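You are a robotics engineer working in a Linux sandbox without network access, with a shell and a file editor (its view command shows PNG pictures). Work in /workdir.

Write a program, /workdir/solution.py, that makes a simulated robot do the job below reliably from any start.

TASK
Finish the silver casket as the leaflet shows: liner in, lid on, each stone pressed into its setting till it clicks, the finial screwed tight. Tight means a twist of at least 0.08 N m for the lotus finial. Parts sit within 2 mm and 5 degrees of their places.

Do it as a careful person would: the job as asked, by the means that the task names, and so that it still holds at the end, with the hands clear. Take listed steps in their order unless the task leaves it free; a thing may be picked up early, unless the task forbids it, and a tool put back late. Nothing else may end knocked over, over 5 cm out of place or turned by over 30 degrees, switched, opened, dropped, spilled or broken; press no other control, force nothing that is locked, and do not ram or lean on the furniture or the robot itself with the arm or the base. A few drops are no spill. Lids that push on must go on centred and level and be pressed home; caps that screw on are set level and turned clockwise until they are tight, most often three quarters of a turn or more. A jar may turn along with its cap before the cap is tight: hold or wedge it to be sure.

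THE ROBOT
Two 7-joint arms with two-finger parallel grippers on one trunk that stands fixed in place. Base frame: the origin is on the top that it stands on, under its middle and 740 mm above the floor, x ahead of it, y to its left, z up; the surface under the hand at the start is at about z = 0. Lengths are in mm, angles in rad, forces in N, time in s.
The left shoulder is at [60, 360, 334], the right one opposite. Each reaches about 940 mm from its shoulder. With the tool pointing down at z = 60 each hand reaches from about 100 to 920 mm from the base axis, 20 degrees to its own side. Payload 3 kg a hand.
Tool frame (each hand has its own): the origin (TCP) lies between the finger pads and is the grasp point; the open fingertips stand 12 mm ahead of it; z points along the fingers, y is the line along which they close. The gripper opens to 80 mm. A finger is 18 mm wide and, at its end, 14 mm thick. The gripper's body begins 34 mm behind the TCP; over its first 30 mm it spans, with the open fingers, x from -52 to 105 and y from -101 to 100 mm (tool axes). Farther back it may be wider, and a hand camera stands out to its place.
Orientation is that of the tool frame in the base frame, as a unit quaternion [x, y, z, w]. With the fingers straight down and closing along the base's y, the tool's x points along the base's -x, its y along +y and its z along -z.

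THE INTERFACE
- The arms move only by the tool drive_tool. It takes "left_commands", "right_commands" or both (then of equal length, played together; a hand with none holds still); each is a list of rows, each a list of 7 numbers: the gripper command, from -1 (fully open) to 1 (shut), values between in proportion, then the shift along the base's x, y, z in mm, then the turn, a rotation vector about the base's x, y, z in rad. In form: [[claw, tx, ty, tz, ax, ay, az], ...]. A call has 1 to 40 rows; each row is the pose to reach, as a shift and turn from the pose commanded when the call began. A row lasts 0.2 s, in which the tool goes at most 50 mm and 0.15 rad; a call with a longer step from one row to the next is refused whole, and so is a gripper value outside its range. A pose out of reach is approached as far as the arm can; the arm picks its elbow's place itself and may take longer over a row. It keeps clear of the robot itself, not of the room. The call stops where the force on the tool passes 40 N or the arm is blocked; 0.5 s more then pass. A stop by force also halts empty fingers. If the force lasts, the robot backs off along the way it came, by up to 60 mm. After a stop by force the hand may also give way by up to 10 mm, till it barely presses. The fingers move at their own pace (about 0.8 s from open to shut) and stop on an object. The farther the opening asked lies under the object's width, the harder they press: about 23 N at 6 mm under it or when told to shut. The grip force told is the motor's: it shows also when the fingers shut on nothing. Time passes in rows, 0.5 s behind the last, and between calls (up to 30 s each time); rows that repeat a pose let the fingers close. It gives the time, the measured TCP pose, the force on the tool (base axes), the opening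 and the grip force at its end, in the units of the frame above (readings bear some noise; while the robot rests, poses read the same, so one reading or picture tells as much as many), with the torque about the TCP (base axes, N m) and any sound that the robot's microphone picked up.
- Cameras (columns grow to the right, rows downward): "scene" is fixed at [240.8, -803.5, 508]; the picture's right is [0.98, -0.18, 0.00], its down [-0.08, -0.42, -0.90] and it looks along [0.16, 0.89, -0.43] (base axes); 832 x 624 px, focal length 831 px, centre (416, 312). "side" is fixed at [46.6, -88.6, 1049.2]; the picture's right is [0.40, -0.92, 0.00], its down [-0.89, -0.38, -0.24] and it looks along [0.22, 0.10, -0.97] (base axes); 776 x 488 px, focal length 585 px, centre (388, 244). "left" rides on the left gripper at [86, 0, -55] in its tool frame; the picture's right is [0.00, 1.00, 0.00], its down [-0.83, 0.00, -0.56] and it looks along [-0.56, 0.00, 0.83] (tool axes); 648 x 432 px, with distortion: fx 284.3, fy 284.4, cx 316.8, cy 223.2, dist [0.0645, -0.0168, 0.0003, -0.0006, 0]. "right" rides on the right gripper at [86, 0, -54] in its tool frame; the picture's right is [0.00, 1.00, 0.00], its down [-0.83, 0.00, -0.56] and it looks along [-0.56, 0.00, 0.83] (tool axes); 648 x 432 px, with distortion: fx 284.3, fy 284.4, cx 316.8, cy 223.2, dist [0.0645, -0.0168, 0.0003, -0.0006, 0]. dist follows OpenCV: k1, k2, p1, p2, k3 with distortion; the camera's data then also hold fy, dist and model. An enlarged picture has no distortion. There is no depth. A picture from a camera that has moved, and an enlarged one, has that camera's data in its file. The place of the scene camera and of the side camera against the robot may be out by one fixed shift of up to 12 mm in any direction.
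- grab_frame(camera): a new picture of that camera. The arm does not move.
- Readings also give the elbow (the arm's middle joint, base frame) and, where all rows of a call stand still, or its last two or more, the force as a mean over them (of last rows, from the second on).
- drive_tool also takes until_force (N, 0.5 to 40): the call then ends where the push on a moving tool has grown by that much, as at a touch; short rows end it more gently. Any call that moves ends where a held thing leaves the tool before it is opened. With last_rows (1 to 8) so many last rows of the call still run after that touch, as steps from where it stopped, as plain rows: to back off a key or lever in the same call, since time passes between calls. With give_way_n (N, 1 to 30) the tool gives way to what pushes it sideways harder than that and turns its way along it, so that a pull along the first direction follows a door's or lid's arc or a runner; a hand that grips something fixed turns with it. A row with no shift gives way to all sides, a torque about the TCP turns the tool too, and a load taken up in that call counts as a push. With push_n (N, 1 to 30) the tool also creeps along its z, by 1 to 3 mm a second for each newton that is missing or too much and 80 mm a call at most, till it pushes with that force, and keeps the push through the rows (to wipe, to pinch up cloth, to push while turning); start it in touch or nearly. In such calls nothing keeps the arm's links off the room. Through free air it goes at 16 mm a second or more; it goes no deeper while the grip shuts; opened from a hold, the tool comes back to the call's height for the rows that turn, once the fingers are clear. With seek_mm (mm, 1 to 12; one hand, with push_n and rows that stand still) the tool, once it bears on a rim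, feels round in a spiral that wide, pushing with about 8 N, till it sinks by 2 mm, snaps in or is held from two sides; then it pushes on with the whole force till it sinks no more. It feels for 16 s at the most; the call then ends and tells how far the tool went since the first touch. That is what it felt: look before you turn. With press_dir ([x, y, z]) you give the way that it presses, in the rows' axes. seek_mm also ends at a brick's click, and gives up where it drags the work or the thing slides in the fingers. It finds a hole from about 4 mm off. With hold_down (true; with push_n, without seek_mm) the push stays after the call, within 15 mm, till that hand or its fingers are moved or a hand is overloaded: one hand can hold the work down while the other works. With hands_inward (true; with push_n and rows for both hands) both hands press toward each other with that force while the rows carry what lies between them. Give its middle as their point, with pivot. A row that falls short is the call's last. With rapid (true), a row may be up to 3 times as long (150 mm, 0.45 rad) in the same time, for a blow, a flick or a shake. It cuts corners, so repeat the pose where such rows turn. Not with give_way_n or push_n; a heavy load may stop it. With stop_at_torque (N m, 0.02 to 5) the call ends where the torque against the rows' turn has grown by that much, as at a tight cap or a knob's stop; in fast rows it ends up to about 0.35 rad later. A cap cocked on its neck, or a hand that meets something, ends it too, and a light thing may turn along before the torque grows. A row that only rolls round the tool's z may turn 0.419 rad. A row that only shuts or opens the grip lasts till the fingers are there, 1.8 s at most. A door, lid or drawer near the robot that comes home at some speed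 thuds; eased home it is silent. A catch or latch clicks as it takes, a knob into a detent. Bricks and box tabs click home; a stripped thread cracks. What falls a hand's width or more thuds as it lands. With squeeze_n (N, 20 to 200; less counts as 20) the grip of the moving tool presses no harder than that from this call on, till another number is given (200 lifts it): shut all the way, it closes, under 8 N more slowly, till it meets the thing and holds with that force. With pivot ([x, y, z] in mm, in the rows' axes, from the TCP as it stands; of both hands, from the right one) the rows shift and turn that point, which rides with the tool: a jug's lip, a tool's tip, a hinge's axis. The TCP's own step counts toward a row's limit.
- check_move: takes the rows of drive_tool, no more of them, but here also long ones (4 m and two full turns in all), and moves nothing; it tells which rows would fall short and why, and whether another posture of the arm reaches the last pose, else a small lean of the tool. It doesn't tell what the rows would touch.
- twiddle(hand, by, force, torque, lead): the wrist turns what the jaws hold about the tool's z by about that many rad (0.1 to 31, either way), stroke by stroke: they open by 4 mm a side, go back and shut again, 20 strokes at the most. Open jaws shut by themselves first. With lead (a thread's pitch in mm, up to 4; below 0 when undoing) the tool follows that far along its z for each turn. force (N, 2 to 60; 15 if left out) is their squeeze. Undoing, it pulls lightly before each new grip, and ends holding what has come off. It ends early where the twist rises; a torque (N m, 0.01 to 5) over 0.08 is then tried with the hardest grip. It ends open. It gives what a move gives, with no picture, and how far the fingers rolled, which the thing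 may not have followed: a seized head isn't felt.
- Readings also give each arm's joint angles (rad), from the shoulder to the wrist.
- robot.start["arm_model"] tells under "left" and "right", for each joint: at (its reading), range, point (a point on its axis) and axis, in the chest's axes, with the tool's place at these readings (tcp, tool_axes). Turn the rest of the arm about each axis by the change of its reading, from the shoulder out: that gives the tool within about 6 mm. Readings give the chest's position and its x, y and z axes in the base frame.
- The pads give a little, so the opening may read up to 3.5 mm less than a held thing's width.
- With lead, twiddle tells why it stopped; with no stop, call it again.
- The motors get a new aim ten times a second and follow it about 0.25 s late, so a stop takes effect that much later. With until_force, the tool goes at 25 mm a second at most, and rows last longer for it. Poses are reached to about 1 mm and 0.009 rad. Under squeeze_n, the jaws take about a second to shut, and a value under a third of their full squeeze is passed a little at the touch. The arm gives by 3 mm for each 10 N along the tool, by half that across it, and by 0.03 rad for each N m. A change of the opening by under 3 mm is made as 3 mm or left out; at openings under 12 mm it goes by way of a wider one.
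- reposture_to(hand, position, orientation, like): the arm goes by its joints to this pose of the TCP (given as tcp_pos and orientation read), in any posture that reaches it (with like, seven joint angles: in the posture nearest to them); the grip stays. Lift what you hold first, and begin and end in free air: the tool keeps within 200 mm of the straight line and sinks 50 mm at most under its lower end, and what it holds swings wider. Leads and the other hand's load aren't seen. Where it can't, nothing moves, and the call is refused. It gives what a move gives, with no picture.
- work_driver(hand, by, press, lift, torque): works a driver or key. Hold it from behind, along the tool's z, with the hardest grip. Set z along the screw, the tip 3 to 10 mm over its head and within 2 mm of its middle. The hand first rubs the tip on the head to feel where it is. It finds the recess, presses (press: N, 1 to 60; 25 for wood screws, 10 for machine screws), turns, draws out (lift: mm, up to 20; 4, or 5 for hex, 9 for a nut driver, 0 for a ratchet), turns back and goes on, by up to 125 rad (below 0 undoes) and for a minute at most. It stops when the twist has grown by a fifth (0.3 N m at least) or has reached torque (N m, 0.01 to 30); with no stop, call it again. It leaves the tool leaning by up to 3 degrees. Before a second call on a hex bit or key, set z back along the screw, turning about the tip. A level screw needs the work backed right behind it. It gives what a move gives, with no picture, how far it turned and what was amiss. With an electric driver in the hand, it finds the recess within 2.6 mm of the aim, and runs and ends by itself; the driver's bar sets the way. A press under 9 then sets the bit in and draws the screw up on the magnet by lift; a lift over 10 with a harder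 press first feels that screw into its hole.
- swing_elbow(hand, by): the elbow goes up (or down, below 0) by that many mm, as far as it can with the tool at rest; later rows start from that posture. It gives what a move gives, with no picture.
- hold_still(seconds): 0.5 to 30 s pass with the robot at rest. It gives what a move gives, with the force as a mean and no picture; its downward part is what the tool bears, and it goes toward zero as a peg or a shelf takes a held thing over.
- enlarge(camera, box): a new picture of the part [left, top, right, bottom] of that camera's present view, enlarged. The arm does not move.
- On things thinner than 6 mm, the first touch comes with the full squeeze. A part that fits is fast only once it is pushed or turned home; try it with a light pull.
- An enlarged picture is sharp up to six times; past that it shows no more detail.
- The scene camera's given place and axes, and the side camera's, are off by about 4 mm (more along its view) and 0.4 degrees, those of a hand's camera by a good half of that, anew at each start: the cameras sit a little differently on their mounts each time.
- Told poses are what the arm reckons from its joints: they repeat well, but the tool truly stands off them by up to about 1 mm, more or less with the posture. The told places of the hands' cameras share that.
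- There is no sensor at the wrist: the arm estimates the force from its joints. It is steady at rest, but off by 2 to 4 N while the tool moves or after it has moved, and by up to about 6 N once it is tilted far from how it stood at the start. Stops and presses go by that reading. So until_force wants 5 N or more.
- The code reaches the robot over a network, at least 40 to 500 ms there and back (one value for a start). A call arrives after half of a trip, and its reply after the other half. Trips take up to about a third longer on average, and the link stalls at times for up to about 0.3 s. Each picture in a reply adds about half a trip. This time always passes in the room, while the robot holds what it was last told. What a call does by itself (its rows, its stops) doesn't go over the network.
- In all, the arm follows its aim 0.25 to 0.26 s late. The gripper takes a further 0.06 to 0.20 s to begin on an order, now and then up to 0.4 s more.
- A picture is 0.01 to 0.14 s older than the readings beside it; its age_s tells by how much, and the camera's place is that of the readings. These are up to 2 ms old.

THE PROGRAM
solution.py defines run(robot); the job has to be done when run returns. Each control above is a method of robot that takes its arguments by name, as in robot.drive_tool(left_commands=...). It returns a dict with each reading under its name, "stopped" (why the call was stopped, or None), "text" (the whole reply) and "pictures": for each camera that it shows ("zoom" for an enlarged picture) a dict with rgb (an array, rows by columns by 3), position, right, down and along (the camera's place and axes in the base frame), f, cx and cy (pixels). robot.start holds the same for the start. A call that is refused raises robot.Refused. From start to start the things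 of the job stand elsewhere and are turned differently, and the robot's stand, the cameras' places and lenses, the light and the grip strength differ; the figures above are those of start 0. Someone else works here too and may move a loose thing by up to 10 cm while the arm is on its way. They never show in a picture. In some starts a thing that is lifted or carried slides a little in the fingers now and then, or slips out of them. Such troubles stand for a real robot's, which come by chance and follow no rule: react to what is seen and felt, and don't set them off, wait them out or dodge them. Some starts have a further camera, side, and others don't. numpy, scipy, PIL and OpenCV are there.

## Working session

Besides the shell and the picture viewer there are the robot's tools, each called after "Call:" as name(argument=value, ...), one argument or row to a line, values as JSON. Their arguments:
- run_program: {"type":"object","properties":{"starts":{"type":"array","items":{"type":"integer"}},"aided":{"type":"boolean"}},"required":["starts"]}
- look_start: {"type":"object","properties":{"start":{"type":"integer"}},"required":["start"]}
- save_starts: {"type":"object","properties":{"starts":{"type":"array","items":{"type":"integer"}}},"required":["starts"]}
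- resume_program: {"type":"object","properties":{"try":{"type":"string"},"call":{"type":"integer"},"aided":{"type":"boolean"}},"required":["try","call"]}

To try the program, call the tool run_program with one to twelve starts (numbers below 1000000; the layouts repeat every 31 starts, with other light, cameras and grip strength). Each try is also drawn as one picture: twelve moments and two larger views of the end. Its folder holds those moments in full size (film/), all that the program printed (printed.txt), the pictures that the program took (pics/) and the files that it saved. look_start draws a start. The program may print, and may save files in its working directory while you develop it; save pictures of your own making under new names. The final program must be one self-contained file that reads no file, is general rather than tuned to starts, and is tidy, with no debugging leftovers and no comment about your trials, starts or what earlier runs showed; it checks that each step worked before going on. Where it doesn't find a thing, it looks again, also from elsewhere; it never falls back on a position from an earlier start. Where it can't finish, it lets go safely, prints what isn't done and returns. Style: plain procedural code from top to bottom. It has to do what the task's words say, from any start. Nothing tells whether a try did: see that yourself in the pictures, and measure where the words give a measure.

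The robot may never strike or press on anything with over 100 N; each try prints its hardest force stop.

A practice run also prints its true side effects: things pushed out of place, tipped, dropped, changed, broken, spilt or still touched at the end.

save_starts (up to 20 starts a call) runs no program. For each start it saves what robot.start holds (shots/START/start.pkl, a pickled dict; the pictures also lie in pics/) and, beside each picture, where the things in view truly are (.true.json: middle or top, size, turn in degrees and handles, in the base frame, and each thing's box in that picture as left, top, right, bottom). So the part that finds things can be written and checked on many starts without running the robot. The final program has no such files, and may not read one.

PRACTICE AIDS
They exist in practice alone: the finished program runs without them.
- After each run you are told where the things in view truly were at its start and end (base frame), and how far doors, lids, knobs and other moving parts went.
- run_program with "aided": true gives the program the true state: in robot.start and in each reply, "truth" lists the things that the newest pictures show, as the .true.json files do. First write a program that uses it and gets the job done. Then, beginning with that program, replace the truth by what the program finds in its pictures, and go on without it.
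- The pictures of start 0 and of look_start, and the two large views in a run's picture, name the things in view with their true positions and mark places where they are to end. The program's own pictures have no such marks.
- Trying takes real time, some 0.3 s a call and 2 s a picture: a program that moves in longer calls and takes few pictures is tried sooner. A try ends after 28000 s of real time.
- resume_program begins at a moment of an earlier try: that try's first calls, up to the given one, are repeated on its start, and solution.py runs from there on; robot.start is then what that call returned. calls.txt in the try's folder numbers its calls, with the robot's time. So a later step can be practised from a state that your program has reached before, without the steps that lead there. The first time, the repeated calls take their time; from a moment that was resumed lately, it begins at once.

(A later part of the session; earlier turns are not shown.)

```bash
cd /workdir/dev/src; cat 40_see.py 45_fit.py 50_survey.py
```

```text
# ---------------------------------------------------------------- pictures

def told_camera(picture):
    return pose(picture["position"], np.array([picture["right"], picture["down"], picture["along"]]).T)


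def make_view(hand, picture):
    """A hand camera's picture, with the tool's pose and the calibrated camera's pose."""
    holder = told_camera(picture) @ inverse(state["told mount"][hand])
    smooth = cv2.GaussianBlur(np.asarray(picture["rgb"], np.float32), (0, 0), 0.8)
    view = dict(picture, hand=hand, tool=holder, camera=holder @ state["mount"][hand],
                opening=float(reading(hand, "width")), log=np.log(smooth + 12))
    grain = np.median(np.linalg.norm(np.diff(view["log"], axis=0), axis=2))
    return dict(view, free=unobstructed(view), grain=grain)


def project(view, points):
    """Where points of the base frame fall in a view, in pixels."""
    seen = apply(inverse(view["camera"]), points)
    depth = np.maximum(seen[..., 2], 1)
    x, y = seen[..., 0] / depth, seen[..., 1] / depth
    if view.get("dist") is not None:
        k1, k2, p1, p2, k3 = view["dist"]
        r2 = np.minimum(x * x + y * y, 2.5)
        gain = 1 + r2 * (k1 + r2 * (k2 + r2 * k3))
        x, y = (x * gain + 2 * p1 * x * y + p2 * (r2 + 2 * x * x),
                y * gain + 2 * p2 * x * y + p1 * (r2 + 2 * y * y))
    return np.stack([view["cx"] + view["f"] * x, view["cy"] + view.get("fy", view["f"]) * y], -1) - 0.5


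def sample(image, pixels):
    """The image's values at an array of pixels (rows by columns by 2)."""
    return cv2.remap(image, pixels.astype(np.float32), None, cv2.INTER_LINEAR, borderMode=cv2.BORDER_REPLICATE)


def unobstructed(view):
    """The part of a view that the hand's own fingers leave free."""
    mask = np.zeros(view["rgb"].shape[:2], np.uint8)
    mask[5:-3, 4:-4] = 1
    inner = view["opening"] / 2 - 0.4
    for side in (1, -1):
        for block in (lattice([-9.4, 9.4], [inner, inner + 16], [-7, 12.2]),
                      np.vstack([lattice([-11, 11], [inner + 8, inner + 21], [-5]),
                                 lattice([-12, 12], [inner + 14, inner + 32], [-40])])):
            outline = project(view, apply(view["tool"], block * [1, side, 1]))
            cv2.fillConvexPoly(mask, cv2.convexHull(outline.astype(np.int32)), 0)
    return mask


def wide_view(hand):
    return make_view(hand, call("grab_frame", camera=hand)["pictures"][hand])


def close_view(hand, points, margin):
    """An enlarged view of the points, with a margin round them."""
    lens = dict(state["lens"][hand], camera=tool(hand) @ state["mount"][hand])
    sideways = margin * np.vstack([lens["camera"][:3, :2].T, -lens["camera"][:3, :2].T])
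    pixels = project(lens, points[:, None] + sideways).reshape(-1, 2)
    size = np.array(lens["rgb"].shape[1::-1])
    low = np.clip(pixels.min(0), 0, size - 40)
    high = np.clip(pixels.max(0), low + 40, size)
    reply = call("enlarge", camera=hand, box=[int(v) for v in (*low, *high)])
    return make_view(hand, reply["pictures"]["zoom"])


# ---------------------------------------------------------------- fitting shapes to pictures

COMPASS = oval(1, 1, 0, count=48)[:, 0, :2]     # directions in a picture


def varied(T, change):
    """The pose T, shifted by the first three numbers and turned about its origin by the last three."""
    return pose(T[:3, 3] + change[:3], turn(*change[3:6])[:3, :3] @ T[:3, :3])


def placed(T, edges):
    return np.stack([apply(T, edges[:, 0]), edges[:, 1] @ T[:3, :3].T], 1)


def magnification(view, point):
    """Pixels to the mm at that point."""
    return view["f"] / max(apply(inverse(view["camera"]), point)[2], 20)


def edge_pixels(view, edges):
    """Where edge points fall in a view, and the edges' normals there."""
    pixels = project(view, edges[:, 0])
    along = unit(project(view, edges[:, 0] + 0.1 * edges[:, 1]) - pixels)
    return pixels, along[:, ::-1] * [1, -1]


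def nearest_edges(view, edges, reach):
    """For each edge point: the clearest edge that the picture has within reach, its normal, and
    a weight that is zero where the point is hidden or has no edge near it."""
    pixels, normals = edge_pixels(view, edges)
    reach = max(1.5, reach * magnification(view, edges[:, 0].mean(0)))
    steps = np.arange(-reach - 1, reach + 1.1, 0.5)
    across = pixels[:, None] + steps[:, None] * normals[:, None]
    profile = sum(sample(view["log"], across + k * normals[:, None, ::-1] * [1, -1]) for k in (-2, 0, 2)) / 3
    slope, steps = np.linalg.norm(profile[:, 2:] - profile[:, :-2], axis=2), steps[1:-1]
    crests = (slope[:, 1:-1] >= np.maximum(slope[:, :-2], slope[:, 2:])) * slope[:, 1:-1]
    best = (crests * np.exp(-0.5 * (steps[1:-1] / reach) ** 2)).argmax(1) + 1
    before, peak, after = (slope[np.arange(len(best)), best + k] for k in (-1, 0, 1))
    offset = steps[best] + 0.25 * np.clip((before - after) / np.minimum(before - 2 * peak + after, -1e-6), -2, 2)
    shown = sample(view["free"], pixels[:, None])[:, 0] > 0
    weight = shown * (peak >= np.maximum(before, after)) * np.clip((peak - 2 * view["grain"]) / 0.05, 0, 1)
    return pixels + offset[:, None] * normals, normals, weight, shown


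def crispness(view, edges):
    """For each edge point in sight, how surely (0 to 1) the picture has a crisp edge right there."""
    pixels, normals = edge_pixels(view, edges)
    normals = normals[:, None] * magnification(view, edges[:, 0].mean(0))
    across = pixels[:, None] + np.linspace(-0.55, 0.55, 23)[:, None] * normals
    profile = np.mean([sample(view["log"], across + k * normals[..., ::-1] * [1, -1]) for k in np.linspace(-0.6, 0.6, 7)], 0)
    slope = np.linalg.norm(profile[:, 4:] - profile[:, :-4], axis=2)
    crest = slope[:, 6:13].max(1) - np.maximum(slope[:, :7].min(1), slope[:, 12:].min(1))
    return np.tanh(np.maximum(crest, 0) / 0.04)[sample(view["free"], pixels[:, None])[:, 0] > 0]


def fit_edges(model, spread, reaches):
    """Fits the numbers of a model, which gives pairs of a view and edges, to the pictures.
    Gives the numbers and the share of the visible edge points that then lie on an edge, in the
    direction in which that share is least."""
    x = np.zeros(len(spread))
    for reach in reaches:
        matches = [nearest_edges(view, edges, reach) for view, edges in model(x)]

        def gaps(numbers):
            return np.concatenate([
                ((project(view, edges[:, 0]) - match[0]) * match[1]).sum(1) / magnification(view, edges[:, 0].mean(0))
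                for (view, edges), match in zip(model(numbers), matches)])

        normals, weights, shown = (np.concatenate([match[k] for match in matches]) for k in (1, 2, 3))
        scale = max(0.08, reach / 5)
        x = least_squares(lambda numbers: np.r_[np.arcsinh(gaps(numbers) / scale) * weights, 2 * numbers / spread],
                          x, max_nfev=8, x_scale=np.array(spread, float)).x
    facing = (COMPASS @ normals.T) ** 4
    hits = facing @ ((np.abs(gaps(x)) < 0.35) & (weights > 0.1))
    return x, (hits / np.maximum(facing @ shown, 0.3 * facing.sum(1))).min()


def edge_scores(views, shape, start, changes, blur):
    """How well a shape's edges fit the views, blurred by so many mm, at each change of the start pose."""
    axes = Rotation.from_rotvec(changes[:, 3:], degrees=True).as_matrix() @ start[:3, :3]
    scores = 0
    for view in views:
        edges = shape(view, start)
        sigma = np.clip(blur * magnification(view, start[:3, 3]), 0.8, 9)
        image = cv2.GaussianBlur(view["log"], (0, 0), sigma) * np.float32(sigma / 8)
        pixels = project(view, edges[:, 0] @ axes.transpose(0, 2, 1) + (start[:3, 3] + changes[:, :3])[:, None])
        normals = edge_pixels(view, placed(start, edges))[1]
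        slope = (sample(cv2.Sobel(image, -1, 1, 0), pixels) * normals[:, :1]
                 + sample(cv2.Sobel(image, -1, 0, 1), pixels) * normals[:, 1:])
        scores = scores + (np.tanh(np.linalg.norm(slope, axis=2) / 0.06) * sample(view["free"], pixels)).mean(1)
    return scores


def search_edges(views, shape, start, spread):
    """Searches widely round the start pose for the pose at which a shape's edges fit best."""
    spread = np.array(spread, float)
    for count in (1500, 800, 400, 400, 300, 300, 300):
        changes = state["random"].normal(size=(count, 6)) * spread
        best = changes[np.argsort(-edge_scores(views, shape, start, changes, 0.3 * spread[:2].max()))[:20]]
        start, spread = varied(start, best.mean(0)), np.maximum(1.2 * best.std(0), 0.5 * spread)
    return start


def slide_edges(views, shape, start, step):
    """Tries all level shifts of a pose by up to 18 steps. Gives the best score and its pose."""
    steps = np.arange(-18, 19) * step
    changes = np.pad(lattice(steps, steps, [0]), ((0, 0), (0, 3)))
    scores = edge_scores(views, shape, start, changes, 0.6 * step)
    return scores.max(), varied(start, changes[scores.argmax()])


def finger_edges(opening):
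    lines = [((8.3, 1.5, 11.2), (8.3, 12, 11.3)), ((-9, 1, -4.05), (-9, 7, -4.05)), ((9, 9.25, -4), (9, 9.25, 9)),
             ((9, 14.2, -4), (9, 14.1, 9)), ((-7, 7.9, -4.5), (7, 7.9, -4.5)), ((9, 10, -4.7), (9, 13.5, -4.7))]
    return np.vstack([line(*(np.array(ends) + [0, opening / 2, -1.1]) * [1, side, 1], 0.9)
                      for ends in lines for side in (1, -1)])


def calibrate(hand):
    """Finds how the camera sits on the hand, from where it sees the open and the shut fingers."""
    views = []
    for opening in (80, 8):
        set_opening(hand, opening)
        call("hold_still", seconds=0.5)
        views.append(close_view(hand, apply(tool(hand), finger_edges(opening)[:, 0]), 9))
        views[-1]["free"][5:-5, 5:-5] = 1
    state["mount"][hand] = finger_mount(views)


def finger_mount(views):
    told, camera = views[0]["tool"], views[0]["camera"]
    fits = []
    while len(fits) < 2 or len(fits) < 6 and max(fit[0] for fit in fits) < 0.7:
        start = search_edges(views, lambda view, T: finger_edges(view["opening"]), told, [2.5, 2.5, 2.5, 0, 0, 0])

        def model(x):
            fingers = varied(start, np.r_[x[:3], x[3] * camera[:3, 2]])
            return [(view, placed(fingers, finger_edges(view["opening"] + slack))) for view, slack in zip(views, x[4:])]

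        x, quality = fit_edges(model, [3, 3, 3, 0.15, 0.05, 0.3], [1.0, 0.6, 0.4])
        fits.append((quality, inverse(varied(start, np.r_[x[:3], x[3] * camera[:3, 2]])) @ camera))
    quality, mount = max(fits, key=lambda fit: fit[0])
    trace("calibrated", [round(fit[0], 2) for fit in fits], mount[:3, 3], (inverse(told) @ camera)[:3, 3])  #D
    return mount if quality > 0.5 else inverse(told) @ camera


# ---------------------------------------------------------------- surveying the bench

def from_above(view, z):
    """A view's log colours on the map's squares at the height z, less the bench's own colour,
    and where the view shows them."""
    pixels = project(view, np.dstack([MAP_X, MAP_Y, np.full(MAP_X.shape, z)]))
    colours, shown = sample(view["log"], pixels), sample(view["free"], pixels) > 0
    middle = shown & (MAP_X > 40) & (MAP_X < 420) & (np.abs(MAP_Y) < 390)
    return colours - np.median(colours[middle if middle.sum() > 500 else shown], 0), shown


def consensus(maps, shown, share=0.5):
    """On each square, the value that this share of the views that show it stay under."""
    ordered = np.sort(np.where(shown, maps, np.inf), 0)
    place = np.maximum(np.sum(shown, 0) - 1, 0) * share
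    pair = [np.take_along_axis(ordered, index.astype(int)[None], 0)[0] for index in (np.floor(place), np.ceil(place))]
    return np.where(np.any(shown, 0), (pair[0] + pair[1]) / 2, 0).astype(np.float32)


def edge_field(views, z):
    """The edges that the views agree on at the height z, their directions as doubled angles."""
    field, weight = 0, 0.5
    for view in views:
        colours, shown = from_above(view, z)
        gx, gy = cv2.Sobel(colours, -1, 0, 1) / 8, cv2.Sobel(colours, -1, 1, 0) / 8
        doubled = ((gx + 1j * gy) ** 2).mean(2)
        shown = cv2.erode(shown.astype(np.uint8), disc(2))
        field, weight = field + shown * doubled / (np.abs(doubled) + 0.04 ** 2), weight + shown
    return field / weight


def outline_scores(field, edges, yaws):
    """For each square the best match of the edges with the field, and the yaw that gives it."""
    reach = int(np.abs(edges[:, 0, :2]).max() * 1.5 / CELL) + 2
    field = [cv2.GaussianBlur(part.astype(np.float32), (0, 0), 0.6) for part in (field.real, field.imag)]
    scores = []
    for yaw in yaws:
        points, along = (edges[..., :2] @ [1, 1j] * np.exp(1j * np.radians(yaw))).T
        kernel = np.zeros((2 * reach + 1,) * 2, np.complex64)
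        np.add.at(kernel, (np.rint(points.real / CELL).astype(int) + reach,
                           np.rint(points.imag / CELL).astype(int) + reach), -along ** 2 / len(edges))
        scores.append(cv2.filter2D(field[0], -1, kernel.real.copy()) + cv2.filter2D(field[1], -1, kernel.imag.copy()))
    return np.max(scores, 0), np.array(yaws)[np.argmax(scores, 0)]


def peaks(scores, count, spacing, least):
    """The squares with the highest scores, at least spacing apart."""
    scores, found = scores.copy(), []
    while len(found) < count and scores.max() > least:
        at = np.unravel_index(scores.argmax(), scores.shape)
        found.append(at)
        scores[np.hypot(MAP_X - MAP_X[at], MAP_Y - MAP_Y[at]) < spacing] = -np.inf
    return found


def covered(part, margin):
    mask = np.any([footprint(apply(part["pose"], solid)) for solid in SOLIDS[part["kind"]]], 0)
    return cv2.dilate(mask.astype(np.uint8), disc(margin)) > 0


def blurred(image, sigma):
    return cv2.GaussianBlur(image.astype(np.float32), (0, 0), sigma / CELL)


def standing_out(image, size):
    """How far each patch of that size exceeds its surroundings."""
    return blurred(image, size / 4) - blurred(image, size * 1.2)


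def leaflet_heights(bright):
    """The slopes of the leaflets, whose front edges show as long steps from dark to bright."""
    step = cv2.filter2D(bright, -1, np.float32([[-0.2]] * 5 + [[0.2]] * 5)).clip(-0.3, 0.3)
    scores, yaws = outline_scores(step + 0j, line((0, -210, 0), (0, 210, 0)), np.arange(-15, 16, 1.5))
    heights = 1.45 * (MAP_X - 505)
    for at in peaks(scores * (MAP_X > 350) * (MAP_X < 560), 3, 380, 0.08):
        offset = (MAP_X - MAP_X[at] + 1j * (MAP_Y - MAP_Y[at])) * np.exp(-1j * np.radians(yaws[at]))
        heights = np.maximum(heights, 1.45 * (offset.real + 4) - 5 * np.maximum(np.abs(offset.imag) - 225, 0))
    return heights.clip(0, 272) + 900 * (MAP_X > 690)


def other_work(yellow, casket):
    """The heights of the neighbours' work to both sides, and of their wooden rests near by."""
    rests = (blurred(yellow, 3) - blurred(yellow, 70) > 0.14).astype(np.uint8)
    rests = cv2.morphologyEx(cv2.morphologyEx(rests, cv2.MORPH_CLOSE, disc(8)), cv2.MORPH_OPEN, disc(16))
    away = np.abs(MAP_Y - casket[1, 3])
    return np.maximum(43 * rests * (away > 300), np.clip(1.4 * (away - 450), 0, 210))


def doubts(kind):
    """A weight for each square that is low where a close look did not find a thing of that kind."""
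    weights = np.ones(MAP_X.shape)
    for x, y, _ in (place for other, place in state["missing"] if other == kind):
        weights[np.hypot(MAP_X - x, MAP_Y - y) < 12] *= 0.6
    return weights


def find_boxes(views, kinds, allowed, blue):
    """Finds the large things of these kinds by their outlines, each where no other lies."""
    found = []
    for kind in kinds:
        scores, yaws = outline_scores(edge_field(views, EDGES[kind][0, 0, 2]), EDGES[kind], range(0, 180, 3))
        scores *= allowed & (blue == (kind == "liner"))
        for at in peaks(scores * doubts(kind), 1, 60, 0.18):
            found.append(dict(kind=kind, score=scores[at], pose=shift(MAP_X[at], MAP_Y[at]) @ turn(z=yaws[at])))
            allowed = allowed & ~covered(found[-1], 30)
    return found


def find_small(views, allowed, floor):
    """Finds the stones by their colours and the finial, lying or standing, by its outline."""
    colours, shown = map(np.array, zip(*[from_above(view, floor + 6) for view in views]))
    found, colourless = [], allowed
    for kind, hue in HUES.items():
        tint = consensus(colours @ np.float32(hue), shown, 0.62)
        scores = standing_out(tint, 12) * allowed * doubts(kind)
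        colourless = colourless & (standing_out(tint, 16) < 0.12)
        for at in peaks(scores, 5, 18 if kind == "turquoise" else 11, 0.2):
            found.append(dict(kind=kind, score=scores[at], pose=shift(MAP_X[at], MAP_Y[at], floor[at])))
    flank = np.array([[z - 16, radius, 0] for radius, z in FINIAL_PROFILE])
    outline = [line(p * [1, side, 1], q * [1, side, 1], 2) for p, q in zip(flank, flank[1:]) for side in (1, -1)]
    lying = (np.vstack(outline + [line((-16, -9, 0), (-16, 9, 0), 2)]), range(0, 360, 10), 12, 1, shift(-16, 0, 10.3) @ turn(y=90))
    standing = (oval(10.3, 10.3, 0, count=32), [0], 18, 0.7, np.eye(4))
    for edges, headings, height, weight, attitude in (lying, standing):
        scores, yaws = outline_scores(edge_field(views, floor + height), edges, headings)
        scores *= weight * colourless * doubts("finial") * np.where(floor < 10, 1, 0.5)
        for at in peaks(scores, 1, 25, 0.12):
            place = shift(MAP_X[at], MAP_Y[at], floor[at]) @ turn(z=yaws[at]) @ attitude
            found.append(dict(kind="finial", score=scores[at], pose=place))
    return found


def read_bench(views, done):
    """Maps the bench from the views and lists the things of the job, with those that are done."""
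    colours, shown = map(np.array, zip(*[from_above(view, 6) for view in views]))
    blue = blurred(consensus(colours @ np.float32(HUES["amethyst"]), shown), 15) > 0.25
    leaflets = leaflet_heights(consensus(colours.mean(3), shown))
    allowed = (MAP_X > -45) & shown.any(0) & (robot_heights() < 30) & (leaflets < 12)
    parts = sorted(done, key=lambda part: part["pose"][2, 3]) or find_boxes(views, ["casket"], allowed, blue)
    if not parts:
        return []
    parts[0]["set"] = True
    others = other_work(consensus(colours @ np.float32([0.5, 0.5, -1]), shown), parts[0]["pose"])
    state["ground"] = np.max([leaflets, others, robot_heights()], 0).astype(np.float32)
    allowed &= others < 30
    missing = [kind for kind in ("liner", "board", "lid") if kind not in [part["kind"] for part in parts]]
    parts = parts + find_boxes(views, missing, allowed & ~covered(parts[0], 30), blue)
    floor = 0 * MAP_X
    for part in parts:
        if part["kind"] in ("board", "casket") or part["kind"] == "lid" and part.get("set"):
            slab = apply(part["pose"], SOLIDS[part["kind"]][0])
            floor[footprint(slab)] = slab[:, 2].max()
            allowed |= footprint(slab)
        else:
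            allowed &= ~covered(part, 2)
    return parts + find_small(views, allowed, floor)


VIEWPOINTS = (      # where the right and the left hand's cameras look down from
    ([(370, -330), (370, -90), (200, -190)], [(200, 190), (370, 150), (370, 400), (250, 620)]),
    ([(300, -420), (300, -150), (150, -90), (400, 20)], [(150, 90), (300, 250), (330, 520), (150, 640)]))


def survey():
    """Looks over the whole bench, from other places than the last time, and lists the loose parts anew."""
    views = []
    for hand, spots in zip(("right", "left"), VIEWPOINTS[state["surveys"] % 2]):
        for x, y in spots:
            targets = [shift(x, y, 370) @ downward(yaw, 33) @ shift(-86, 0, 54) for yaw in range(0, 360, 30)]
            if travel_to_any(targets, hands=[hand]):
                state["opening"][hand] = 8
                nudge(hand, (0, 0, 0), rest=2)
                views.append(wide_view(hand))
    state["surveys"] += 1
    found = read_bench(views, [part for part in state["parts"] if part.get("set")]) if views else []
    state["parts"] = []
    for part in sorted(found, key=lambda part: (not part.get("set"), -part["score"])):
        if len(parts_of(part["kind"])) < len(SETTINGS.get(part["kind"], "1")):
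            state["parts"].append(part)
    trace("survey", [(p["kind"][:3], round(float(p["score"]), 2), *np.round(middle(p)[:2]).astype(int).tolist()) for p in state["parts"] if not p.get("set")])  #D
    map_obstacles()


def parts_of(kind):
    return [part for part in state["parts"] if part["kind"] == kind]
```

```bash
cd /workdir/dev/src; cat 55_measure.py 60_plan.py
```

```text
# ---------------------------------------------------------------- measuring parts closely

FLOORS = np.array([0, 8, 12, 56])           # bench, sorting board, casket's plinth, lid on the casket
# The ways that a stone may lie (upright, upside down, on its side, leaning on something):
# the tilts to try, how far the tilt may vary, and how rare that is.
RESTS = (((0,), 0.1, 0), ((180,), 1.5, 4), ((90,), 2, 3), ((20, 45, 70), 7, 8), ((115, 140, 160), 7, 10))


def corners(part, T=None):
    return apply(part["pose"] if T is None else T, np.vstack(SOLIDS[part["kind"]]))


def middle(part):
    return apply(part["pose"], (0, 0, np.vstack(SOLIDS[part["kind"]])[:, 2].max() / 2))


def stone_outline(view, kind, centre):
    """How far a stone's patch of colour reaches in each direction of a view, and in which
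    directions its end is in plain sight. None if no such patch lies near the centre."""
    tint = view["log"] @ np.float32(HUES[kind])
    tint -= np.median(tint)
    scale = magnification(view, centre)
    _, labels, stats, middles = cv2.connectedComponentsWithStats(np.uint8(tint > (0.35 if kind == "amethyst" else 0.5)))
    areas, gaps = stats[:, 4] / scale ** 2, np.linalg.norm(middles - project(view, centre), axis=1) / scale
    gaps[(areas < 30) | (areas > 520)] = np.inf
    if gaps.min() > 22:
        return None
    patch = labels == gaps.argmin()
    patch = (cv2.dilate(patch.astype(np.uint8), np.ones((7, 7))) > 0) & (tint > np.median(tint[patch]) / 2)
    patch = cv2.morphologyEx(patch.astype(np.uint8), cv2.MORPH_OPEN, np.ones((3, 3)))
    points = np.argwhere(patch)[:, ::-1]
    reach = points @ COMPASS.T
    ends = points[reach.argmax(0)]
    plain = cv2.erode(view["free"], np.ones((5, 5)))[ends[:, 1], ends[:, 0]]
    return dict(view=view, reach=reach.max(0) + 0.3, plain=plain / scale)


def outline_gaps(outline, points):
    """By how many mm the hull of the points passes the outline in each direction."""
    return ((project(outline["view"], points) @ COMPASS.T).max(-2) - outline["reach"]) * outline["plain"]


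def fit_outlines(kind, outlines, start, spread):
    """Fits a stone's pose to its patches of colour, which may lack the walls that mirror the bench."""
    def gaps(x):
        seen = np.concatenate([outline_gaps(o, apply(varied(start, x), CORNERS[kind])) for o in outlines])
        return np.r_[np.arcsinh(seen / 0.25) * np.where(seen > 0, 0.3, 0.6), x / spread]

    return varied(start, least_squares(gaps, np.zeros(6), x_scale=np.array(spread, float), max_nfev=25).x)


def stone_edges(kind, view, T):
    """The outline that a stone shows to a view, and the creases of its wall and base."""
    eye = apply(inverse(T), view["camera"][:3, 3])
    rings = CORNERS[kind].reshape(6, -1, 3)
    onward = np.roll(rings, -1, 1)
    facing = (np.cross(onward[:-1] - rings[:-1], rings[1:] - rings[:-1]) * (eye - rings[:-1])).sum(2) > 0
    ends = np.ones(rings.shape[1], bool)
    under, over = np.vstack([ends & (eye[2] < 0), facing]), np.vstack([facing, ends & (eye[2] > rings[-1, 0, 2])])
    level = (under != over) | under & over & (np.arange(6) < 3)[:, None]
    upright = facing != np.roll(facing, 1, 1)
    pairs = zip(np.vstack([rings[level], rings[:-1][upright]]), np.vstack([onward[level], rings[1:][upright]]))
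    return np.vstack([line(p, q, 1.0) for p, q in pairs])


def fit_stone(kind, views, T, spread):
    """Fits a stone's pose to its edges, each view being free to stand off a little. Gives the pose
    and how surely each of its edge points is in the pictures."""
    T = search_edges(views, lambda view, start: stone_edges(kind, view, start), T, spread)
    for reaches in ((0.8, 0.5), (0.6, 0.4, 0.3)):
        edges = [stone_edges(kind, view, T) for view in views]

        def model(x):
            return [(view, placed(shift(*view["camera"][:3, :2] @ slack) @ varied(T, x), own))
                    for view, own, slack in zip(views, edges, x[6:].reshape(-1, 2))]

        x, _ = fit_edges(model, spread + [0.3, 0.3] * len(views), reaches)
        T, seen = varied(T, x), model(x)
    return T, np.concatenate([crispness(*pair) for pair in seen])


def locate_stone(part, views):
    """A loose stone's pose, whichever way it lies; None if it is not there."""
    kind, guess = part["kind"], middle(part)
    dump("stone", kind, views, part["pose"], None)  #D
    outlines = [outline for outline in (stone_outline(view, kind, guess) for view in views) if outline]
    if len(outlines) < min(len(views), 2):
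        return None
    centres = [2 * (o["reach"] @ COMPASS) / len(COMPASS) for o in outlines]
    centre = least_squares(lambda p: np.r_[np.ravel([project(o["view"], p) - c for o, c in zip(outlines, centres)]),
                                           p[2] - guess[2]], guess).x
    rolls = {"turquoise": (0, 45, 90, 135), "amethyst": (0, 45), "garnet": (0,)}[kind]
    fits = []
    for tilts, loose, rarity in RESTS:
        tries = [shift(*centre) @ turn(z=yaw) @ turn(y=tilt) @ turn(z=roll) @ shift(z=-4.5)
                 for tilt in tilts for roll in rolls for yaw in range(0, 360, 15)]
        misfit = 0
        for outline in outlines:
            gaps = outline_gaps(outline, np.array([apply(T, CORNERS[kind]) for T in tries]))
            misfit = misfit + ((gaps - gaps @ COMPASS @ COMPASS.T * 2 / len(COMPASS)) ** 2).sum(1)
        rough = fit_outlines(kind, outlines, tries[misfit.argmin()], [4, 4, 4, 3 * loose, 3 * loose, 30])
        T, sureness = fit_stone(kind, views, rough, [0.7, 0.7, 0.9, loose, loose, 4])
        afloat = min(np.abs(corners(part, T)[:, 2].min() - FLOORS).min(), 4)
        fits.append(((sureness - 0.65).sum() / len(views) - 1.4 * afloat ** 2 - rarity, sureness.mean(), T))
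    _, quality, T = max(fits, key=lambda fit: fit[0])
    state["last fits"] = fits  #D
    trace("stone", kind, show(T), [(round(lean(f[2])), round(f[0]), round(float(f[1]), 2)) for f in fits])  #D
    return T if quality > 0.45 else None


def finial_edges(view, T):
    """The outline that the finial, collar and bud, shows to a view."""
    pieces = [CORNERS["finial"][keep] for keep in (CORNERS["finial"][:, 2] <= 9, CORNERS["finial"][:, 2] >= 9)]
    pixels = [project(view, apply(T, piece)).astype(np.float32) for piece in pieces]
    edges = []
    for piece, own, other in zip(pieces, pixels, pixels[::-1]):
        hull = piece[cv2.convexHull(own, returnPoints=False)[:, 0]]
        outline = np.vstack([line(p, q, 1.2) for p, q in zip(hull, np.roll(hull, -1, 0))])
        inside = [cv2.pointPolygonTest(cv2.convexHull(other), tuple(p), True) for p in project(view, apply(T, outline[:, 0]))]
        edges.append(outline[np.array(inside) < -1])
    return np.vstack(edges)


def visible_edges(kind, view, T):
    if kind == "finial":
        return finial_edges(view, T)
    skirt = SKIRTS.get(kind, EDGES[kind][:0])
    outward = ((apply(inverse(T), view["camera"][:3, 3]) - skirt[:, 0]) * np.cross(skirt[:, 1], (0, 0, 1))).sum(1)
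    return np.vstack([EDGES[kind], skirt[outward > 12]])


def fit_shape(kind, views, start, spread):
    """Fits the pose of a part that is known by its edges. Gives the pose and the fit's quality."""
    def shape(view, T):
        return visible_edges(kind, view, T)

    dump("shape", kind, views, start, spread)  #D
    start = search_edges(views, shape, start, spread)
    for reaches in ((0.8,), (0.8,), (0.6, 0.4)):
        start = slide_edges(views, shape, start, 0.35)[1]       # a fit may have caught the edge next to the right one
        edges = [shape(view, start) for view in views]
        x, quality = fit_edges(lambda x: [(v, placed(varied(start, x), e)) for v, e in zip(views, edges)],
                               np.maximum(spread, 0.3), reaches)
        start = varied(start, x)
    return start, quality


def best_shape(kind, views, tries, enough):
    """The best of the fits from several starts and spreads; stops at one that is good enough."""
    fits = []
    for start, spread in tries:
        fits.append(fit_shape(kind, views, start, spread))
        if fits[-1][1] > enough:
            break
    T, quality = max(fits, key=lambda fit: fit[1])
    trace("shape", kind, show(T), [round(float(f[1]), 2) for f in fits])  #D
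    return T, quality


def locate_finial(part, views):
    """The loose finial's pose, lying or standing; None if it is not there."""
    x, y, z = middle(part)
    dump("loc", "finial", views, part["pose"], None)  #D
    floor = FLOORS[np.abs(z - (17 if lean(part["pose"]) < 45 else 10.3) - FLOORS).argmin()]
    starts = [shift(x, y, floor + 10.3) @ turn(z=yaw) @ shift(x=-17) @ turn(y=90) for yaw in range(0, 360, 12)]
    found = sorted((slide_edges(views, finial_edges, T, 0.9) for T in starts + [shift(x, y, floor)]), key=lambda f: -f[0])
    T, quality = best_shape("finial", views, [(T, [0.8, 0.8, 0.8, 0.2, 0.2, 4]) for _, T in found[:8]], 0.7)
    trace("   finial scores", [round(float(f[0]), 2) for f in found[:6]])  #D
    return T if quality > 0.55 else None


def locate_box(part, views):
    """The pose of the casket, the liner or the lid; None if it is not there."""
    kind, guess = part["kind"], part["pose"]
    floors = np.array({"casket": [0], "liner": [0, 8, 16], "lid": [0, 8, 46]}[kind])
    level = shift(*guess[:2, 3], floors[np.abs(floors - guess[2, 3]).argmin()]) @ turn(z=heading(guess))
    T, quality = best_shape(kind, views, [(level, [k, k, 0.1, 0.05, 0.05, 0.7 * k]) for k in (3, 6, 1.5)], 0.75)
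    if quality > 0.55 and abs(T[2, 3] - level[2, 3]) < 2.6 and lean(T) < 1.5:
        return T
    T, quality = best_shape(kind, views, [(guess, [k] * 6) for k in (2, 4, 7)], 0.75)
    return T if quality > 0.55 else None


def locate(part, views):
    """Measures a part anew. False if it is not where it was."""
    T = (locate_stone if part["kind"] in STONES else locate_finial if part["kind"] == "finial" else locate_box)(part, views)
    if T is not None:
        part["pose"] = T
        check(part)  #D
    return T is not None


def view_of(hand, part):
    """A close view of a part."""
    points = apply(part["pose"], EDGES["casket"][:, 0]) if part["kind"] == "casket" else corners(part)
    return close_view(hand, points, 12 if part["kind"] in CORNERS else 8)


def past(view, points):
    """The view without what lies behind these points."""
    hidden = np.zeros_like(view["free"])
    cv2.fillConvexPoly(hidden, cv2.convexHull(project(view, points).astype(np.int32)), 1)
    return dict(view, free=view["free"] * (1 - cv2.dilate(hidden, np.ones((9, 9)))))


# ---------------------------------------------------------------- planning grips

ROUND = ("lid", "garnet", "finial")         # gripped on a round part, from any side
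# Where a part is gripped: the height of that point on its axis, how far ahead of the TCP the
# point is best held, and how far at the most.
GRIPS = {"liner": (22, 0, 8), "lid": (19, 7, 10), "finial": (16, 6.5, 10), **dict.fromkeys(STONES, (3.15, 6, 12.2))}
HOVER = {"liner": 90, "lid": 70, **dict.fromkeys(CORNERS, 45)}     # a part is measured from that high over its grip
TILTS = (0, 10, 20, 30, 40, 47, 55, -10, -20, -27, -33)


def width_along(part, axis):
    """The part's width where it is gripped, along an axis of the base frame."""
    if part["kind"] in CORNERS:
        return np.ptp(corners(part) @ axis)
    return {"liner": 6.0, "lid": 16.0}[part["kind"]]


def closing_yaws(part, step):
    """The tool's headings for gripping a part, each with how far the pads then are from square."""
    kind, R = part["kind"], part["pose"][:3, :3]
    if kind in ROUND:
        level = R[:, 2] if abs(R[2, 2]) < 0.97 else np.array([1, 0, 0])
    else:
        level = R[:, np.abs(R[2, :2]).argmin()]
    for yaw in np.degrees(np.arctan2(level[1], level[0])) + np.arange(0, 360, step):
        across = np.abs(turn(z=yaw)[:3, 1] @ R)
        square = np.hypot(*across[:2]) if kind in ROUND else across[0] if kind == "liner" else across[:2].max()
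        yield yaw, np.degrees(np.arccos(min(square, 1)))


def pad_place(kind, slopes):
    """Where on the pads (across, ahead) to hold a part so that at each tilt the fingertips stay
    within the room that there is under the gripped point."""
    across = np.arange(-6, 6.1, 1)
    ahead = np.full(len(across), GRIPS[kind][1], float)
    for tilt, room in slopes:
        down = -downward(0, tilt)[2]
        ahead = np.maximum(ahead, FINGERTIP + (8.4 * abs(down[0]) - across * down[0] - room) / down[2])
    best = (ahead + 0.25 * np.abs(across)).argmin()
    return across[best], ahead[best]


def grips(part, yaw_step):
    """The ways to grip a part: the tool's pose, its opening, the tilt to let go at, a cost, and
    whether the part can go straight to its place like that."""
    kind, T = part["kind"], part["pose"]
    point = apply(T, (0, 0, GRIPS[kind][0]))
    offsets, upright = corners(part) - point, lean(T) < 8
    for yaw, skew in closing_yaws(part, yaw_step):
        axis = turn(z=yaw)[:3, 1]
        if kind == "liner" and skew > 16:
            continue
        lengthwise = kind != "turquoise" or abs(axis @ T[:3, 1]) > 0.7
        opening = width_along(part, axis) + (10 if kind in CORNERS else 20)
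        for tilt in TILTS:
            for after in [tilt] if upright else TILTS:
                spin = turn(*axis * (after - tilt))[:3, :3]
                leaning = np.degrees(np.arccos(np.clip(spin[2] @ T[:3, 2], -1, 1)))
                if kind == "finial" and leaning > 17 and after != tilt:
                    continue
                for gap in (2.7, 1.3, 3.8) if kind in CORNERS else (0,):
                    rooms = [-(offsets @ up).min() - gap if gap else 14 if kind == "liner" else 5 for up in ((0, 0, 1), spin[2])]
                    across, ahead = pad_place(kind, zip((tilt, after), rooms))
                    final = upright and tilt == 0 and skew < 3 and lengthwise and gap in (0, 2.7)
                    cost = skew / 12 + (abs(tilt) + abs(after)) / 60 + 0.4 * (tilt < -25) + 0.4 * (after < -25) + 0.5 * (gap > 3)
                    if not upright:
                        cost += max(leaning - 10, 0) / 10 + 2 * (not lengthwise) + 0.6 * max(ahead - 9, 0)
                    if ahead < GRIPS[kind][2] + (gap > 3):
                        yield dict(tool=shift(*point) @ downward(yaw, tilt) @ shift(-across, 0, -ahead),
                                   opening=opening, after=after, final=final, cost=cost + 4 * (not final))


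def off_centre_grips(part):
    """Grips beside a hemmed-in part, where one closing finger sweeps it over the level floor to the other."""
    floor = corners(part)[:, 2].min()
    for grip in grips(part, 7.5):
        for share in (0, 0.5, -0.5, 1, -1):
            offset = share * (82 - max(grip["opening"], 20)) / 2
            T = grip["tool"] @ shift(y=offset)
            if abs(state["heights"][2][cells(T[:3, 3])] - floor) < 3:
                yield dict(grip, tool=T, opening=min(grip["opening"] + 2 * abs(offset), 80), final=False,
                           cost=grip["cost"] + 4 * grip["final"] + 2 * abs(share))


def symmetries(kind):
    return range(0, 360, {"garnet": 15, "finial": 15, "amethyst": 90}.get(kind, 180))


def reachable(hand, tools, costs, height):
    """The tool poses that the hand reaches from that height over them, easiest first: the cost,
    the number of the pose and the posture at that height."""
    usable = np.flatnonzero(np.isfinite(costs))
    if not len(usable):
        return []
    targets = np.array(tools)[usable]
    q, effort = postures(hand, shift(z=height) @ targets)
    lower_q, reached = solve_joints(hand, targets, q, 10, relax=0.03)
    effort[~reached | (arm_clearance(hand, lower_q) < 0)] = np.inf
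    return sorted([(costs[i] + effort[k], i, q[k]) for k, i in enumerate(usable) if np.isfinite(effort[k])], key=lambda o: o[0])


def placings(hand, part, hold, job):
    """The tool poses and postures that put a part, held like that, in its place; easiest first."""
    tools = [seat(job) @ shift(z=job["proud"]) @ turn(z=by) @ inverse(hold) for by in symmetries(part["kind"])]
    opening = width_along(part, (part["pose"] @ inverse(hold))[:3, 1]) + 5
    costs = body_crowding(tools) + (finger_crowding(tools, opening) if part["kind"] in STONES else 0)
    return [(cost, tools[i], q) for cost, i, q in reachable(hand, tools, costs, HOVER[part["kind"]])]


def seat(job):
    return job["host"]["pose"] @ shift(*job["at"])


def ranked(part, job, options, settled):
    """The best few of the grips, each with the hand and the posture for it. The settled hand is loath to move."""
    tools = np.array([option["tool"] for option in options])
    openings = np.array([np.ceil(option["opening"] / 2) * 2 for option in options])
    costs = np.array([option["cost"] for option in options]) + body_crowding(tools)
    costs[clearance(shift(z=HOVER[part["kind"]] / 2) @ tools, HAND_BODY, 2) < 0] = np.inf
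    for opening in set(openings[np.isfinite(costs)]):
        same = np.isfinite(costs) & (openings == opening)
        costs[same] += finger_crowding(tools[same], opening, shutting=True)
    found = []
    for hand in HANDS:
        extra = 0.7 * state["parked"][hand] + np.zeros(len(options))
        if settled:
            extra += [min(apart(tool(hand), T)[1] / 12, 1) if hand == settled else 2 for T in tools]
        order = np.argsort(costs + extra)
        ways = []
        for batch in (order[:60], order[60:240], order[240:1200:4]):
            if not ways or ways[0][0] > (costs + extra)[batch].min(initial=np.inf) + 2:
                ways += reachable(hand, tools, np.where(np.isin(np.arange(len(order)), batch), costs + extra, np.inf), HOVER[part["kind"]])
                ways.sort(key=lambda way: way[0])
        for cost, i, q in ways[:5]:
            plan = dict(options[i], hand=hand, q=q)
            if plan["final"]:
                ends = placings(hand, part, inverse(plan["tool"]) @ part["pose"], job)
                plan["final"] = bool(ends)
                cost += ends[0][0] / 2 if ends else 5
            found.append(dict(plan, cost=cost))
    return sorted(found, key=lambda plan: plan["cost"])


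def best_plan(part, job, settled=None):
    """The best way to take up a part; None if there is none."""
    map_obstacles(without=part)
    options = list(grips(part, 15))
    found = ranked(part, job, options, settled)
    if not found or found[0]["cost"] > min(option["cost"] for option in options) + 12:
        found += ranked(part, job, options[:1] + list(off_centre_grips(part)), settled)
    return min(found, key=lambda plan: plan["cost"], default=None)


def free_spots(hand, part, job):
    """Open, level places on the bench where this hand can leave a part for the hand that sets it."""
    heights, radius = state["heights"][2], np.linalg.norm(corners(part) - middle(part), axis=1).max()
    room = [cv2.distanceTransform(free.astype(np.uint8), cv2.DIST_L2, 3) * CELL
            for free in ((heights < 1) & (MAP_X > 0), (heights > 7) & (heights < 9), heights < 35)]
    setter = min(HANDS, key=lambda h: abs(np.hypot(*(seat(job)[:2, 3] - (60, 360 * SIDE[h]))) - 560))
    scores = np.minimum(np.maximum(room[0], room[1]) - radius, 32) / 8 + np.minimum(room[2], 115) / 40
    scores -= np.hypot(MAP_X - seat(job)[0, 3], MAP_Y - seat(job)[1, 3]) / 400
    for arm in (hand, setter):
        scores -= np.maximum(np.abs(np.hypot(MAP_X - 60, MAP_Y - 360 * SIDE[arm]) - 540) - 150, 0) / 30
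    scores[np.maximum(room[0], room[1]) < radius + 5] = -np.inf
    return [(MAP_X[at], MAP_Y[at], float(heights[at]), -scores[at]) for at in peaks(scores, 6, 60, -20)]
```

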